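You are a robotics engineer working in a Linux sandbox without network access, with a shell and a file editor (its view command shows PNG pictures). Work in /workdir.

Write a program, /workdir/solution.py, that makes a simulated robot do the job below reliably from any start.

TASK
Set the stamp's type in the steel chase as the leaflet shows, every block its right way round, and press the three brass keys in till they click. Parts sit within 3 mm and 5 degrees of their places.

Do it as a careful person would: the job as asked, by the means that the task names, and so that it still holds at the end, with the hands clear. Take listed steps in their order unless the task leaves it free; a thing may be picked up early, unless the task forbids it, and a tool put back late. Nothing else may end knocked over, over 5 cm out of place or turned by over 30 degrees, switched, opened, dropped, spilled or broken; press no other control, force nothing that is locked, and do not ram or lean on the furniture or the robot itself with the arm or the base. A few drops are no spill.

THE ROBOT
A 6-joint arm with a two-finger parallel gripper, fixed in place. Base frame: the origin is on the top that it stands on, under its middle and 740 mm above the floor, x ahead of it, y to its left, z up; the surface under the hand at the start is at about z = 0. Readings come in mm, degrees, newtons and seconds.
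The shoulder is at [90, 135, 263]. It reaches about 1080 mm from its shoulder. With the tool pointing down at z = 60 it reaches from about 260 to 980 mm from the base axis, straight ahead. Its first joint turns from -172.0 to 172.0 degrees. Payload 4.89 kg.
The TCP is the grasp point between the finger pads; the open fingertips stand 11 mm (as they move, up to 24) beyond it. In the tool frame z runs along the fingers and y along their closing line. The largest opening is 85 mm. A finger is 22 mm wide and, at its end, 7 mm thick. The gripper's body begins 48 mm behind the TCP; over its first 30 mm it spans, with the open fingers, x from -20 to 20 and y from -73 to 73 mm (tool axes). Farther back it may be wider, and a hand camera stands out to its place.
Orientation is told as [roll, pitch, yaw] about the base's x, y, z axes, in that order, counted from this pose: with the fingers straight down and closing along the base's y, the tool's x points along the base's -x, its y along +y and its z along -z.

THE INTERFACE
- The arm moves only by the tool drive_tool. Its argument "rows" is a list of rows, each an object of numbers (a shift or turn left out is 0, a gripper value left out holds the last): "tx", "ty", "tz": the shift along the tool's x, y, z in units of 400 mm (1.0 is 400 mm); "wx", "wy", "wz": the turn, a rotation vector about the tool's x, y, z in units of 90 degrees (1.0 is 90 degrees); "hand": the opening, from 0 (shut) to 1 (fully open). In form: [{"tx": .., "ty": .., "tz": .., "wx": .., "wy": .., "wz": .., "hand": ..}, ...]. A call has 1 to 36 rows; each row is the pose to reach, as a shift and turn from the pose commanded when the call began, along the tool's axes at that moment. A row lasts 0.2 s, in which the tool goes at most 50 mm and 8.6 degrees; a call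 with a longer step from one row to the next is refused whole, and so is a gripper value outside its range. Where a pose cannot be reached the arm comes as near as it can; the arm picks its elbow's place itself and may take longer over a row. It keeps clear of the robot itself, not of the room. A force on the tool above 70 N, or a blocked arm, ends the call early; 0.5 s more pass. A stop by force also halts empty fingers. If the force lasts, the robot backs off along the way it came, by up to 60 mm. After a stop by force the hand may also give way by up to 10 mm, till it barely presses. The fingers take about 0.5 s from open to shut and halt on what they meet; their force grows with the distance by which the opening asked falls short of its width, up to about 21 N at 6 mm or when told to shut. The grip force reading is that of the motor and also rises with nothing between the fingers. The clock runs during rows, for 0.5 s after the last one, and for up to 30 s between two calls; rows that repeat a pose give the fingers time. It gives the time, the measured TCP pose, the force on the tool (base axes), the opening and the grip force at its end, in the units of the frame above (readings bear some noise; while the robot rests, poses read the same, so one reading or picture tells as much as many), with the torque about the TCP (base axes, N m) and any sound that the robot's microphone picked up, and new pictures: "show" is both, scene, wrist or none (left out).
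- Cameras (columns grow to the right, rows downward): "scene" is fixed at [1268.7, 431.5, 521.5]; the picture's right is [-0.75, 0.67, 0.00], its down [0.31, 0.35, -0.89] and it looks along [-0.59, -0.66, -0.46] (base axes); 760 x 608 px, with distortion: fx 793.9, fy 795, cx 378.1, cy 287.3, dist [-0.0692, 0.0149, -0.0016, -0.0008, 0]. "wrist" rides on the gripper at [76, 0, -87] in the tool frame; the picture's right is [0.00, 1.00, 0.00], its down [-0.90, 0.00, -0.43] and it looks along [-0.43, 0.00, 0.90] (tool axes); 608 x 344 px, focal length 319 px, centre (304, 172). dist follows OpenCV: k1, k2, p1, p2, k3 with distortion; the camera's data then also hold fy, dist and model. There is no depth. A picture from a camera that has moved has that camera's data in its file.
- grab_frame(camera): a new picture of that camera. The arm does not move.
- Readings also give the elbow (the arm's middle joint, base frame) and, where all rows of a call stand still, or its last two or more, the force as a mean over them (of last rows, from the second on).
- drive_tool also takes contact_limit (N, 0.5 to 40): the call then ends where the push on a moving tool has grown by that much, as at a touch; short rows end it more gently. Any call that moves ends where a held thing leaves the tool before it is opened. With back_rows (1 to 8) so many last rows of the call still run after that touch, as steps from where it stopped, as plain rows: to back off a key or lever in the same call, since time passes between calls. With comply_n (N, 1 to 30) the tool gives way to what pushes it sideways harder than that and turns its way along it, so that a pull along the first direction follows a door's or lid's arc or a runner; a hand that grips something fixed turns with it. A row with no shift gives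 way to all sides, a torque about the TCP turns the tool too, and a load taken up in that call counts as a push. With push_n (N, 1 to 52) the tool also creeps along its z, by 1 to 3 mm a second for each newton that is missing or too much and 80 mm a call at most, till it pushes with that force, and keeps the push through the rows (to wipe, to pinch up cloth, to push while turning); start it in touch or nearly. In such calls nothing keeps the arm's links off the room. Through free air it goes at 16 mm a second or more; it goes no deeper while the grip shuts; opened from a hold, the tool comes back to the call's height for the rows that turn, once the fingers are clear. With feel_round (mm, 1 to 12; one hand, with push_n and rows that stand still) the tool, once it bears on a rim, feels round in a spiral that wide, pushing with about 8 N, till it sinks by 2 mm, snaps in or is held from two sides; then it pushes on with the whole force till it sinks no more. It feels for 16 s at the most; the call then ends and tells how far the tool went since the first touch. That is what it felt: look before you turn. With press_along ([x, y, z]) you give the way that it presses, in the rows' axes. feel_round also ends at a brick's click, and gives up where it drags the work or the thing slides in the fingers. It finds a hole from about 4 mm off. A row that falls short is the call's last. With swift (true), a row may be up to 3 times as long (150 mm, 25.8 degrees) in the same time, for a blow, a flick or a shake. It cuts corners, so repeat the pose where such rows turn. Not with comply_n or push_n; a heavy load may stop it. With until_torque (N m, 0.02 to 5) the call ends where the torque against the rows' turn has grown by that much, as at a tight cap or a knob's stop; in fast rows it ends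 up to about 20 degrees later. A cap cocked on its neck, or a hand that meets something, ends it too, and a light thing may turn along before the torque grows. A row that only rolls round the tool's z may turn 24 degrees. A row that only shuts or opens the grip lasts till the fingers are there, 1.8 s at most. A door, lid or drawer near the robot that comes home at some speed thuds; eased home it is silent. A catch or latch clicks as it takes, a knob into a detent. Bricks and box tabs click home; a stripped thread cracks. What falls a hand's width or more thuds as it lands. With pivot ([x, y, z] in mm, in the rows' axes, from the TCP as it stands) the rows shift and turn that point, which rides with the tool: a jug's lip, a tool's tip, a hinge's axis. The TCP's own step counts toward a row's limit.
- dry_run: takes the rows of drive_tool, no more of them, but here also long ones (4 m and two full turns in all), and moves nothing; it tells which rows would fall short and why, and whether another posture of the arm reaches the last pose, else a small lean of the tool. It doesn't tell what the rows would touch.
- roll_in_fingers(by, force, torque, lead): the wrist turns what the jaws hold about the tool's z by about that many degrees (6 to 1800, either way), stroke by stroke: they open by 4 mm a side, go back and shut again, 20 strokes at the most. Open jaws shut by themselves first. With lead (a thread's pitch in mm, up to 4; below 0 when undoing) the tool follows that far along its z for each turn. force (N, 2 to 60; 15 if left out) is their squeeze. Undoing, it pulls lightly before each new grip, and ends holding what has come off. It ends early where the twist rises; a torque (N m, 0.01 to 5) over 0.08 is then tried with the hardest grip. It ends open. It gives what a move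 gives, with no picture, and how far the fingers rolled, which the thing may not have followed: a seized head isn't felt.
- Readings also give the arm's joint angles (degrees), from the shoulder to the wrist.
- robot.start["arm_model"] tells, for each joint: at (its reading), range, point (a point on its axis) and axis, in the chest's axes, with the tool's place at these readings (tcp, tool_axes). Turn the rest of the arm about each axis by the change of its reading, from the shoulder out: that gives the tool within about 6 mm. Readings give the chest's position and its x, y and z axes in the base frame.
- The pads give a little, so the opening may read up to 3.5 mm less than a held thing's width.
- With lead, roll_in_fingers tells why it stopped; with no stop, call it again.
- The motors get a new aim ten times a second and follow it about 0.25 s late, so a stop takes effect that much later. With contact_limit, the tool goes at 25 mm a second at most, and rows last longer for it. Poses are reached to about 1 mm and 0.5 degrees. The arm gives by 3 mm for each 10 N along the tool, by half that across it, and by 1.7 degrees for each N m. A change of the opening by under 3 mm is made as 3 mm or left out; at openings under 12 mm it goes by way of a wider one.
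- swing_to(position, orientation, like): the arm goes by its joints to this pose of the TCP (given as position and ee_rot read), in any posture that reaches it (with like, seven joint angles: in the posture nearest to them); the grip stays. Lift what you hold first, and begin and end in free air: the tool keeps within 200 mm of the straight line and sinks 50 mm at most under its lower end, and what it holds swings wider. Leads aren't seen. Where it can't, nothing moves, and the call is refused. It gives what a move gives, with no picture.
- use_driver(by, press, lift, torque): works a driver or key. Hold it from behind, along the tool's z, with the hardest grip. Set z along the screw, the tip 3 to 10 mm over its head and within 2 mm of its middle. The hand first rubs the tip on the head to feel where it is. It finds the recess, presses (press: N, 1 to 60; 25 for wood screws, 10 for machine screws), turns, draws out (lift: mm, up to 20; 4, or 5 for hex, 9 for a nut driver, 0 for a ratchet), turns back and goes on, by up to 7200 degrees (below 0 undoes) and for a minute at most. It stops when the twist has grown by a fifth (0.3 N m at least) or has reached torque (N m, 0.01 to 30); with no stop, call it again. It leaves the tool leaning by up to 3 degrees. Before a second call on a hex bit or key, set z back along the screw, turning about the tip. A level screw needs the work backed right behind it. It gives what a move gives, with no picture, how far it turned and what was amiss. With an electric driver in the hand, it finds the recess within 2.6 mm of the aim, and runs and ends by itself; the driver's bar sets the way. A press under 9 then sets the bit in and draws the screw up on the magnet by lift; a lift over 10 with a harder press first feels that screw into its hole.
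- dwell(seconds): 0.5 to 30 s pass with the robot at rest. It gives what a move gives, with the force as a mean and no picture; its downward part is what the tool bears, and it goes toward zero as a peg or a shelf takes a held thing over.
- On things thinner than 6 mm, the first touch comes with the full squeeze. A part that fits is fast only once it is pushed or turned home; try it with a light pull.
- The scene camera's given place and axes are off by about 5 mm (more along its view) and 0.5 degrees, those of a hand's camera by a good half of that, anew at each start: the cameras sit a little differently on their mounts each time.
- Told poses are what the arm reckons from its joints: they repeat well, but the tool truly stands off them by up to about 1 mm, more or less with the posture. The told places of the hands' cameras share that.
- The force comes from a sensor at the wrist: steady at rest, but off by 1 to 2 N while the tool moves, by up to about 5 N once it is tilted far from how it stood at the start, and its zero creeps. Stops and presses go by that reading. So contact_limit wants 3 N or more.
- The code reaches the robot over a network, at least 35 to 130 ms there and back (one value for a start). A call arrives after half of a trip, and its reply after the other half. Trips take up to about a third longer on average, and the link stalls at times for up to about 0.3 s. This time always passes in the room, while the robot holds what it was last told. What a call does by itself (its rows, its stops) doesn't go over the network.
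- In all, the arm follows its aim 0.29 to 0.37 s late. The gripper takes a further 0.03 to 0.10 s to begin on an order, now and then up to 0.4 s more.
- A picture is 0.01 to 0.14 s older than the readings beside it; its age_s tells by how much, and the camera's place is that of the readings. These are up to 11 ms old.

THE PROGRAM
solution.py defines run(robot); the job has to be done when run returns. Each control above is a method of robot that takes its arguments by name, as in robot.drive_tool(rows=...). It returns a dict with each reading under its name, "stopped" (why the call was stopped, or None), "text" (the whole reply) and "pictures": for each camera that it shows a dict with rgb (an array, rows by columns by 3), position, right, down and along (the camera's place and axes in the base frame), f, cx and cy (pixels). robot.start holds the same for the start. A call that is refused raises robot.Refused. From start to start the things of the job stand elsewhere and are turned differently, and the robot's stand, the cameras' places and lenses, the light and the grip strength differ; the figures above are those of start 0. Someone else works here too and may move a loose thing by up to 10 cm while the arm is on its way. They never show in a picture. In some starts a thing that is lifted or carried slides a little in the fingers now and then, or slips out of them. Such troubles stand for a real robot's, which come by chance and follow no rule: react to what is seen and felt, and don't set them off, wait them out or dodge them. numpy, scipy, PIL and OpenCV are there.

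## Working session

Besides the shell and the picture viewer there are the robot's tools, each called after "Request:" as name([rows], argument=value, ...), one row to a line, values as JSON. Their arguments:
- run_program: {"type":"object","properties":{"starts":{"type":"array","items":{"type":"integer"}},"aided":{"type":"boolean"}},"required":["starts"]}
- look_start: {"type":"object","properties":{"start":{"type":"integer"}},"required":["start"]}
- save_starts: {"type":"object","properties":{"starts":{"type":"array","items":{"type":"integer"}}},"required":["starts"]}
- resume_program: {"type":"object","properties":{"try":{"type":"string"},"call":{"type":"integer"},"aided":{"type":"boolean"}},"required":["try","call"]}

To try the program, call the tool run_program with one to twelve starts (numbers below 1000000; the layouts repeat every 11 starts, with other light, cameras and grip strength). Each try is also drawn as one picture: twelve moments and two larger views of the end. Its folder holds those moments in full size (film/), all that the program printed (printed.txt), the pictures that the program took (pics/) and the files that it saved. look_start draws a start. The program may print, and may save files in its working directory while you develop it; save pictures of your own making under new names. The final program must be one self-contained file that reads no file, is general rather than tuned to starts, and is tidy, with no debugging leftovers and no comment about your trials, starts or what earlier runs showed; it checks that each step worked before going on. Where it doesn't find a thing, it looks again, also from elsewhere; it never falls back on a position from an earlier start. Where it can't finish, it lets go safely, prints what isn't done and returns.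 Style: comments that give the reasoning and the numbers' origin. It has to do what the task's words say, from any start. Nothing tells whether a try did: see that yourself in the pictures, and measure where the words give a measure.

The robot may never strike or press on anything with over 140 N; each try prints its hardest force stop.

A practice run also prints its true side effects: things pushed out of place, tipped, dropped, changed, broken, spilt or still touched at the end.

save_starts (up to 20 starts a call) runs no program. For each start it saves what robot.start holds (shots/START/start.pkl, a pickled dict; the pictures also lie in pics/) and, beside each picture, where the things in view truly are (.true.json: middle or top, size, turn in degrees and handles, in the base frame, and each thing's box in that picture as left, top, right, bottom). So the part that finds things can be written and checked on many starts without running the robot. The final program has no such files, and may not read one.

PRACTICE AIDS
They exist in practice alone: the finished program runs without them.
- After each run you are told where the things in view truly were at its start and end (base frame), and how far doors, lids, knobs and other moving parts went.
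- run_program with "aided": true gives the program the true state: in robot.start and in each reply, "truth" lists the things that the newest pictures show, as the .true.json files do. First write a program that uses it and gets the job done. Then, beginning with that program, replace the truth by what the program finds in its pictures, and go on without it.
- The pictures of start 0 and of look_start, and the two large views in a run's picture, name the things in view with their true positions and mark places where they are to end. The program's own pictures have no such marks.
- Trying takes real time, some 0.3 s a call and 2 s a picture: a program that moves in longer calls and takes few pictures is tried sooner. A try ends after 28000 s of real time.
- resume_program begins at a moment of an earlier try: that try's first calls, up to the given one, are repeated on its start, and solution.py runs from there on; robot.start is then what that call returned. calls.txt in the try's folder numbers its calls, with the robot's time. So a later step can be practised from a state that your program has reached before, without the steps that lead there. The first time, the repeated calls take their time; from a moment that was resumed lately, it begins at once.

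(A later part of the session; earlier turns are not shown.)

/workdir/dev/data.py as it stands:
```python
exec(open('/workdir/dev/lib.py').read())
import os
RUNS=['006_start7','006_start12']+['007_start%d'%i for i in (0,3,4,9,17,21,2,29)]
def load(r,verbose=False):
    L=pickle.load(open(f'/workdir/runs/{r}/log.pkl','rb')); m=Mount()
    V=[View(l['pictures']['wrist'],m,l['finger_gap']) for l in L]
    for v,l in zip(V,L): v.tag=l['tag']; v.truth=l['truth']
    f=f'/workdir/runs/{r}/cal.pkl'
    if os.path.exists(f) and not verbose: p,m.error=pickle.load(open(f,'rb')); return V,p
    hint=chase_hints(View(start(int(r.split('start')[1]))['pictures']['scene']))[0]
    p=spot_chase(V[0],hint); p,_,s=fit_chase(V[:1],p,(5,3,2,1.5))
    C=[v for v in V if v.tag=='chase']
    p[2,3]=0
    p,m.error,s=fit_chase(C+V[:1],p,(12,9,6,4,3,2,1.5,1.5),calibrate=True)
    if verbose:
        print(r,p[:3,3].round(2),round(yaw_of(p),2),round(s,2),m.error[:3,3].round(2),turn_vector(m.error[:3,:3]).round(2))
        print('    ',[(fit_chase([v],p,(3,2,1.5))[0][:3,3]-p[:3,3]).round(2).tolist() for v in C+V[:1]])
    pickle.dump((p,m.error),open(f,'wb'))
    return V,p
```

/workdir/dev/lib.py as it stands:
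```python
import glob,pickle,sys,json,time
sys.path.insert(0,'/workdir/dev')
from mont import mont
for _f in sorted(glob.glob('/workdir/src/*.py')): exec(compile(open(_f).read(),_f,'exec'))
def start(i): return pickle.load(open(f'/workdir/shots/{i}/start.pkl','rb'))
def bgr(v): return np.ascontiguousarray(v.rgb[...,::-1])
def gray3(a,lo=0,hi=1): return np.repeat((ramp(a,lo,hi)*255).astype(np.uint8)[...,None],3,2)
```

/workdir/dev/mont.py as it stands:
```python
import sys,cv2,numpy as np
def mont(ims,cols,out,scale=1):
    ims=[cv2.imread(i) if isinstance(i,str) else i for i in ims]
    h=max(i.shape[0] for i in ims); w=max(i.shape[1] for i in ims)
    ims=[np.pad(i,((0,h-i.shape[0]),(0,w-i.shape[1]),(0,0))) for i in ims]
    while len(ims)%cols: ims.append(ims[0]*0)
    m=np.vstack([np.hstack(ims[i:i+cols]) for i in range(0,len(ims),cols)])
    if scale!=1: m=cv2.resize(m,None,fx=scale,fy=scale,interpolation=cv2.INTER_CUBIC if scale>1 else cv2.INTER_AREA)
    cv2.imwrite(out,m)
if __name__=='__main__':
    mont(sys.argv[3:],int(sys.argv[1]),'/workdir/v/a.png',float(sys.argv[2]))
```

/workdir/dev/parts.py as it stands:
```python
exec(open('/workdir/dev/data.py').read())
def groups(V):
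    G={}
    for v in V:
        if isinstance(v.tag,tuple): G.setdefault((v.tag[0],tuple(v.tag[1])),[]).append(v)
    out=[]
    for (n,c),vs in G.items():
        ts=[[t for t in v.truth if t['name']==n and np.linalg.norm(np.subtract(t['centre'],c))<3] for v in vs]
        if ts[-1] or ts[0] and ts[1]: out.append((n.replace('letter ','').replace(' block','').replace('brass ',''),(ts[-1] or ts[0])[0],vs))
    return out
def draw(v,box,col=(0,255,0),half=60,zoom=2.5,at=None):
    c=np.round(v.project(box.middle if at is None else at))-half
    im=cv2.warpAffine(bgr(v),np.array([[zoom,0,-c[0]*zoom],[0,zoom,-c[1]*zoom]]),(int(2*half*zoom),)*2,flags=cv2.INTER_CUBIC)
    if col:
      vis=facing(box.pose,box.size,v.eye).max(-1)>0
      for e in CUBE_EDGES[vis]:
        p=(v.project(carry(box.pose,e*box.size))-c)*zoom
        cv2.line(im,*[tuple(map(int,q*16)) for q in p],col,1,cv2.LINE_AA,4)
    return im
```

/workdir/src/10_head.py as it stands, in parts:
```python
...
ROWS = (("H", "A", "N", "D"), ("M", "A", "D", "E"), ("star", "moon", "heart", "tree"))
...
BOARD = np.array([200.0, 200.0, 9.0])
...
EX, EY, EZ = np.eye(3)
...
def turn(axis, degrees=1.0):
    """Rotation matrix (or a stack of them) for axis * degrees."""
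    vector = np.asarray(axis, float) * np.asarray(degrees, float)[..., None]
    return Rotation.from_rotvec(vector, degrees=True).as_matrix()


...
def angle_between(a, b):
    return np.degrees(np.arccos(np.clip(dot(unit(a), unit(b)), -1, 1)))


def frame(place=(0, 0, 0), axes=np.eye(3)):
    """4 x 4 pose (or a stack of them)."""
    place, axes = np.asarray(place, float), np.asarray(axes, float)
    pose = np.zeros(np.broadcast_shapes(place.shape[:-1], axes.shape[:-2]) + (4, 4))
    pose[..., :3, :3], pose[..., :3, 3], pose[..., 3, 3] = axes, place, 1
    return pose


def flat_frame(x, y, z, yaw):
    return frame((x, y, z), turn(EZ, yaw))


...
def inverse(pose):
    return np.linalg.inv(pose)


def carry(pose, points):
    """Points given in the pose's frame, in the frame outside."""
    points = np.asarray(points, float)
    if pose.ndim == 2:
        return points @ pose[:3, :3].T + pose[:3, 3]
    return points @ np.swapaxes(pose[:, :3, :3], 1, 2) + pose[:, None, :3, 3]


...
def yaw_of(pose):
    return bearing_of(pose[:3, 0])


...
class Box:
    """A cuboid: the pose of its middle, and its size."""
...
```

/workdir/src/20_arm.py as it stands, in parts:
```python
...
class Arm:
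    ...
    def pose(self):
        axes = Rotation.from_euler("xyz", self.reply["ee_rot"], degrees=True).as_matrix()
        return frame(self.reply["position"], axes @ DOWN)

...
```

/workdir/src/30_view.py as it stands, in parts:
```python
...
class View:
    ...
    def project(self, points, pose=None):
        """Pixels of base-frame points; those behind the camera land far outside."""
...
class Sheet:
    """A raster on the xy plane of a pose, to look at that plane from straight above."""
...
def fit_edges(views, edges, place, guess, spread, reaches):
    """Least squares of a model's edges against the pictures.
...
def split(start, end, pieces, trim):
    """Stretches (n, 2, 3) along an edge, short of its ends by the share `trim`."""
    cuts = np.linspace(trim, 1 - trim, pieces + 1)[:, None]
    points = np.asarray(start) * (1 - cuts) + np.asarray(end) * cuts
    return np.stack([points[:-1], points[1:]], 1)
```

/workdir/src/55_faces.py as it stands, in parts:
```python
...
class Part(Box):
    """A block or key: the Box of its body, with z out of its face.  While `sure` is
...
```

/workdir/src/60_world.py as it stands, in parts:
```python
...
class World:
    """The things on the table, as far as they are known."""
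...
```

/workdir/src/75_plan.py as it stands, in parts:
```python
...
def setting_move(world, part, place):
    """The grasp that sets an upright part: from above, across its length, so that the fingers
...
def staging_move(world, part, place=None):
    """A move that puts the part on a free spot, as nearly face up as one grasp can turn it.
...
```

```bash
cd /workdir
cat > dev/plantest.py <<'E'
exec(open('/workdir/dev/lib.py').read())
np.set_printoptions(suppress=True,precision=0,linewidth=200)
def world(d):
    w=World(); w.chase=d[0]; w.leaflet=Box(d[1],d[2]); w.boards=[Box(p,BOARD) for p in d[3]]; w.room=d[4]; w.sheet=Sheet(w.chase,660,480,3.0)
    w.parts=[Part(*p) for p in d[5]]; return w
if __name__=='__main__':
  for r,d in pickle.load(open('/workdir/dev/worlds.pkl','rb')).items():
    if sys.argv[1:] and r not in sys.argv[1:]: continue
    w=world(d); print(r)
    for p in list(w.parts):
        place=next(((i,row.index(p.kind)) for i,row in enumerate(ROWS) if p.kind in row),(0,4))
        old=p.pose.copy(); t0=time.time(); txt=''
        for k in range(4):
            m=setting_move(w,p,place)
            if m: txt+=' SET%d'%m.opening; break
            m=staging_move(w,p,place)
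            if not m: txt+=' NONE'; break
            g=m.goal@inverse(p.pose)@m.tool
            sg=lambda T:angle_between(T[:3,2],-EZ)*np.sign(T[2,0])
            txt+=' [%d/%d lean %d>%d up%d %s]'%(m.width,m.opening,sg(m.tool),sg(g),m.goal[2,2].round(),carry(inverse(w.chase),m.goal[:3,3])[:2])
            p.pose=m.goal; p.sure=True
        p.pose=old
        if txt!=' SET34': print('  ',p.kind,p.middle,txt,'%.1fs'%(time.time()-t0))
E
python3 dev/plantest.py
```

```text
006_start12
   H [801. -24.  13.]  [21/31 lean 0>0 up0 [  96. -210.]] [21/31 lean -45>44 up1 [  96. -210.]] SET34 7.2s
   A [1093.  -71.   12.]  [22/32 lean 30>29 up1 [  96. -210.]] SET34 0.7s
   M [996. -53.  20.]  [25/35 lean -4>-4 up1 [  96. -210.]] SET34 2.2s
   E [1076.  -12.   11.]  [24/34 lean 30>30 up1 [  96. -210.]] SET34 0.6s
   key [624.  52.   9.]  [24/34 lean -29>60 up1 [  78. -192.]] SET34 4.5s
   key [545.  85.   8.]  [24/34 lean -25>65 up1 [ 132. -210.]] SET34 5.5s
   key [430.  33.  17.]  [24/34 lean -25>65 up1 [ 114. -228.]] SET34 4.2s
007_start0
   A [1022.  -77.   20.]  [24/34 lean 15>14 up1 [  96. -210.]] SET34 2.2s
   E [ 963. -349.   11.]  NONE 0.3s
   key [ 614. -122.   17.]  [24/34 lean -25>65 up1 [ 114. -210.]] SET34 6.8s
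   key [518. -54.  17.]  [24/34 lean -25>64 up1 [ 114. -210.]] SET34 5.1s
   key [467. -96.  17.]  [24/34 lean -25>65 up1 [ 114. -210.]] SET34 5.8s
007_start3
   A [ 665. -757.   20.]  [22/32 lean 15>14 up1 [  78. -192.]] SET34 2.0s
   N [ 462. -843.   12.]  [23/33 lean 5>4 up0 [  78. -192.]] [20/30 lean 45>-44 up1 [  78. -192.]] SET34 9.3s
   M [ 595. -803.   19.]  [25/35 lean 9>10 up1 [  78. -192.]] SET34 2.2s
   A [ 386. -737.   11.]  [24/34 lean 50>-39 up1 [  78. -192.]] SET34 7.8s
   E [ 560. -882.   19.]  [24/34 lean -25>-25 up1 [  78. -192.]] SET34 0.8s
   moon [ 242. -630.    9.]  [24/34 lean 0>0 up0 [  78. -192.]] [24/34 lean -24>64 up1 [  78. -192.]] SET34 9.1s
   heart [ 151. -502.   20.]  SET29 0.0s
   key [ 263. -341.   12.]  [22/32 lean -20>2 up0 [ 114. -210.]] [24/34 lean -24>64 up1 [ 114. -210.]] SET34 7.1s
007_start4
   H [807. -81.  12.]  [21/31 lean -24>65 up1 [ 114. -228.]] SET34 3.0s
   A [1014.    9.   19.]  [24/34 lean -10>-10 up1 [ 114. -228.]] SET34 2.7s
   E [1021. -186.   10.]  [24/34 lean -15>-14 up1 [ 114. -228.]] SET34 0.5s
   moon [ 661. -126.   10.]  SET29 0.0s
   key [633.  11.   8.]  [22/32 lean 0>0 up0 [ 114. -228.]] [24/34 lean -24>64 up1 [ 114. -228.]] SET34 4.5s
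   key [543.  90.   8.]  [24/34 lean -25>65 up1 [ 132. -192.]] SET34 5.7s
   key [399.  -1.  12.]  [24/34 lean 10>-17 up0 [ 114. -228.]] [24/34 lean 39>-49 up1 [ 114. -228.]] SET34 4.3s
007_start9
   A [ 844. -527.   20.]  [22/32 lean -10>-10 up1 [  60. -192.]] SET34 3.5s
   M [ 792. -601.   19.]  [25/35 lean -10>-10 up1 [  60. -192.]] SET34 1.1s
   D [ 792. -510.   20.]  [19/29 lean 0>0 up1 [  60. -192.]] SET34 5.1s
   E [ 687. -664.    9.]  [23/33 lean 5>4 up0 [  60. -192.]] [24/34 lean -24>64 up1 [  60. -192.]] SET34 6.2s
   key [ 584. -192.    8.]  [24/34 lean -24>65 up1 [ 150. -192.]] SET34 4.4s
   key [ 530. -143.    8.]  [24/34 lean -24>65 up1 [ 240. -228.]] SET34 4.1s
007_start17
   N [ 687. -334.   10.]  [24/34 lean 0>0 up0 [-138. -192.]] [24/34 lean -34>54 up1 [-138. -192.]] SET34 7.2s
   A [ 560. -296.   11.]  [24/34 lean -40>49 up1 [-138. -192.]] SET34 8.0s
   star [ 257. -206.   20.]  NONE 1.5s
   heart [ 191. -268.   19.]  [21/31 lean 0>0 up1 [-138. -192.]] SET34 1.6s
   tree [ 255. -269.   20.]  [20/30 lean 0>0 up1 [-138. -192.]] SET34 2.1s
   key [ 374. -169.    8.]  [24/34 lean 5>5 up0 [-138. -192.]] [24/34 lean -24>64 up1 [-138. -192.]] SET34 5.7s
   key [260. -49.   8.]  NONE 0.6s
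   key [ 224. -162.   17.]  NONE 0.8s
007_start21
   A [ 918. -599.   11.]  [24/34 lean -39>-39 up1 [  60. -192.]] SET34 0.3s
   N [ 671. -701.   19.]  [20/30 lean 4>4 up1 [  60. -192.]] SET34 2.9s
   D [ 617. -517.   12.]  [19/29 lean 0>0 up0 [  60. -192.]] [19/29 lean 45>-44 up1 [  60. -192.]] SET34 10.0s
   M [ 738. -670.   20.]  [25/35 lean -10>-9 up1 [  60. -192.]] SET34 1.0s
   A [ 549. -579.   12.]  [22/32 lean -25>64 up1 [  60. -192.]] SET34 6.9s
   E [ 866. -670.   11.]  [16/26 lean -34>-34 up1 [  60. -192.]] SET34 0.3s
   heart [ 239. -371.   11.]  [21/31 lean 10>10 up1 [ 186. -228.]] SET34 3.4s
   key [ 512. -281.   17.]  [24/34 lean -25>64 up1 [ 186. -228.]] SET34 5.5s
   key [ 388. -235.   17.]  [24/34 lean -25>64 up1 [ 186. -228.]] SET34 5.1s
007_start2
   A [ 696. -792.   12.]  [22/32 lean 24>25 up0 [  42. -192.]] [22/32 lean 45>-44 up1 [  42. -192.]] SET34 9.3s
   N [ 506. -812.   18.]  [20/30 lean 10>9 up1 [  42. -192.]] SET34 4.6s
   M [ 596. -812.   19.]  [25/35 lean 15>15 up1 [  42. -192.]] SET34 2.1s
   E [ 437. -923.    9.]  NONE 0.7s
   key [ 392. -393.    8.]  [24/34 lean -25>65 up1 [ 114. -210.]] SET34 6.1s
   key [ 337. -376.    8.]  [24/34 lean -24>65 up1 [  78. -228.]] SET34 3.3s
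   key [ 278. -398.   16.]  [24/34 lean -25>65 up1 [  78. -228.]] SET34 6.6s
007_start29
   N [ 657. -380.   10.]  [24/34 lean -5>-4 up0 [-192. -192.]] [24/34 lean -34>54 up1 [-192. -192.]] SET34 7.7s
   moon [ 345. -322.   12.]  [18/28 lean -30>60 up1 [-192. -192.]] SET34 8.8s
   heart [ 198. -379.   12.]  [21/31 lean -20>70 up1 [-192. -192.]] SET34 5.0s
   key [ 308. -167.   12.]  [24/34 lean 0>-48 up1 [-192. -192.]] SET34 2.1s
   key [ 293. -224.   17.]  [24/34 lean 0>0 up0 [-192. -192.]] [24/34 lean -24>64 up1 [-192. -192.]] SET34 10.7s
   key [ 134. -250.   17.]  [22/32 lean 4>5 up0 [-192. -192.]] [24/34 lean -24>64 up1 [-192. -192.]] SET34 5.4s
```

```bash
cd /workdir && cat > /tmp/a.py <<'E'
exec(open('/workdir/dev/parts.py').read())
__name__='x'; exec(open('/workdir/dev/plantest.py').read().split('\n',1)[1])
np.set_printoptions(suppress=True,precision=1)
W=pickle.load(open('/workdir/dev/worlds.pkl','rb')); ims=[]
for r in ('007_start0','007_start2'):
    V,p=load(r); w=world(W[r]); E=[q for q in w.parts if q.kind=='E'][0]
    foot=w.leaflet.pose@inverse(frame(axes=turn(EX,-28))@frame((0,72,151.5)))
    print(r,carry(inverse(foot),E.middle),yaw_of(inverse(foot)@E.pose),'base',carry(inverse(foot),(0,0,0)))
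    card=foot@frame(axes=turn(EX,-28))
    for v in [vs for n,t,vs in groups(V) if n=='e'][0]:
        im=bgr(v).copy()
        for a,b in (((-215,0,0),(215,0,0)),((-215,0,0),(-215,0,303)),((-215,0,303),(215,0,303))):
            q=v.project(carry(card,np.linspace(a,b,60))); cv2.polylines(im,[q.astype(np.int32)],False,(0,255,0),1)
        ims.append(im)
mont(ims,3,'/workdir/v/a.png')
E
python3 /tmp/a.py
```

```text
007_start0 [-245.4   31.2   10.3] 141.6554825004086 base [ 729.3 -283.5   -0.4]
007_start2 [-236.7   10.8   10.2] -151.69442618553515 base [ 748.5 -259.6    0.8]
```

View /workdir/v/a.png

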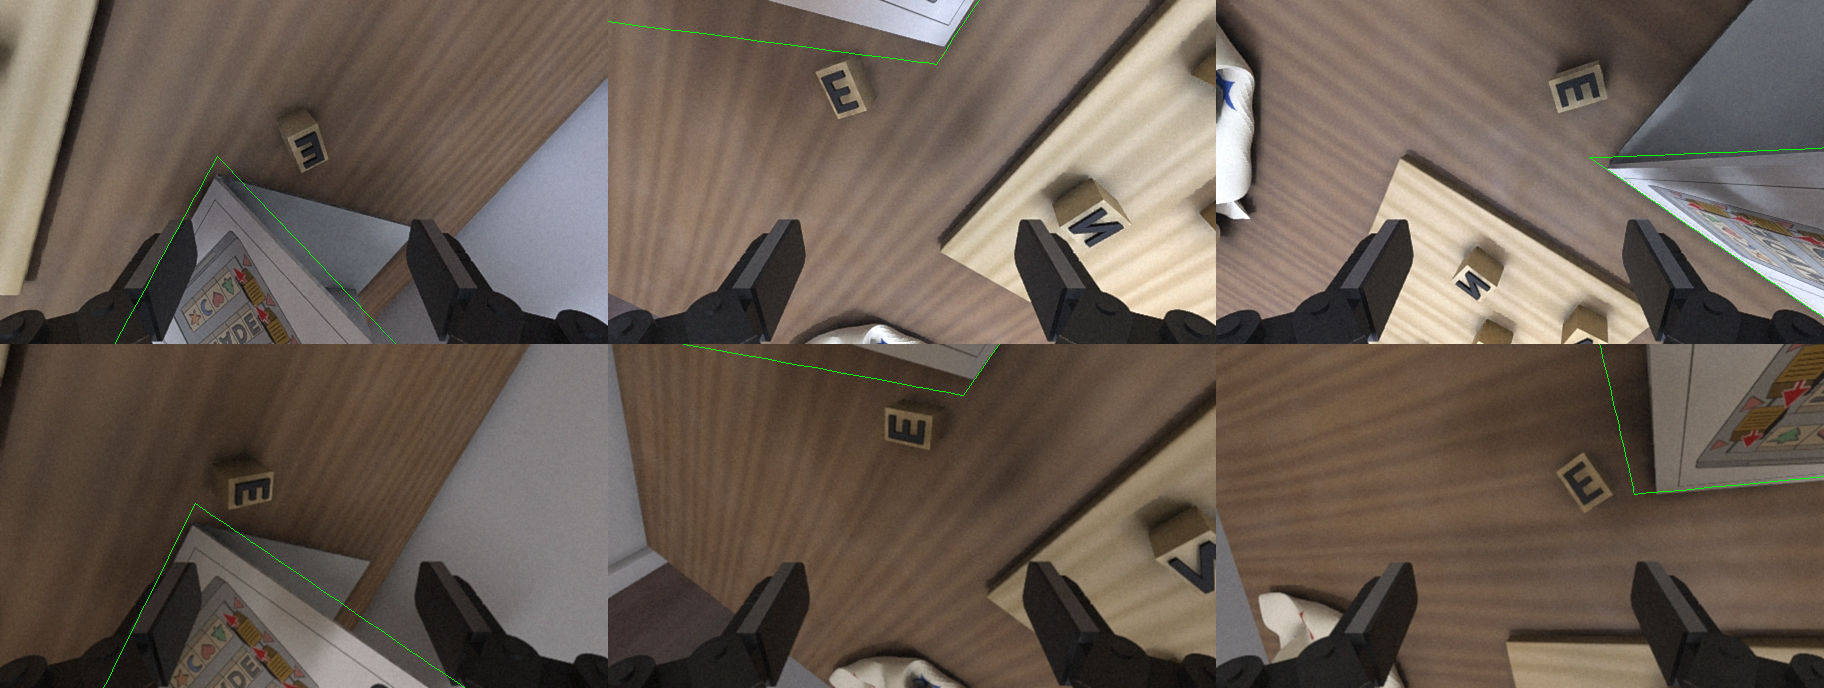

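```bash
cd /workdir && cat > /tmp/a.py <<'E'
exec(open('/workdir/dev/parts.py').read())
__name__='x'; exec(open('/workdir/dev/plantest.py').read().split('\n',1)[1])
np.set_printoptions(suppress=True,precision=1)
W=pickle.load(open('/workdir/dev/worlds.pkl','rb')); ims=[]
for r in RUNS[1:]:
    V,p=load(r); w=world(W[r]); S=[v for v in V if v.tag in('first','survey')]
    foot=w.leaflet.pose@inverse(frame(axes=turn(EX,-28))@frame((0,72,151.5)))
    c=np.array([[-.5,0,0],[.5,0,0],[.5,0,1],[-.5,0,1]])
    E=np.concatenate([split(a,b,14,0.03) for a,b in zip(c,np.roll(c,-1,0))])
    def card(x): return foot@flat_frame(*x[:4])@frame(axes=turn(EX,-28-x[4]))
    def place(x,v,pts): return v.project(carry(card(x),pts*(430+x[5],1,303+x[6])))
    x,s=fit_edges(S,lambda x,v:(E,np.ones(len(E)),np.zeros(len(E))),place,np.zeros(7),[15,8,3,3,3,15,15],(12,8,5,3,2,1.5))
    print(r,x,round(s,2))
    for v in S[1:2]:
        im=bgr(v).copy()
        for e in E: cv2.polylines(im,[np.round(place(x,v,e)).astype(np.int32)[:1].repeat(2,0)],False,(0,255,0),2)
        ims.append(im)
mont(ims[:6],3,'/workdir/v/a.png')
E
python3 /tmp/a.py
```

```text
006_start12 [-4.1  0.1  5.7 -0.4  2.2 -9.2 -0. ] 0.72
007_start0 [ 4.7  2.3  5.3  0.1  1.9 -9.8 -0. ] 0.96
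007_start3 [ 3.2  2.8  4.1 -0.1  1.8 -9.7  0. ] 0.95
007_start4 [-2.5 -0.1  6.6  0.1  2.  -9.9  0. ] 0.98
007_start9 [ -4.8  -3.2   7.3   0.1   2.1 -12.1  -0. ] 0.67
007_start17 [ 3.6  1.6  5.3 -0.7  1.7 -9.4  0. ] 0.8
007_start21 [-6.5  0.2  6.6 -0.5  1.7 -9.4  0. ] 0.98
007_start2 [ 4.7  0.6  4.9 -0.2  2.4 -9.7 -0. ] 0.82
007_start29 [  6.8   1.8   6.8  -0.9   1.  -10.4   0. ] 0.94
```

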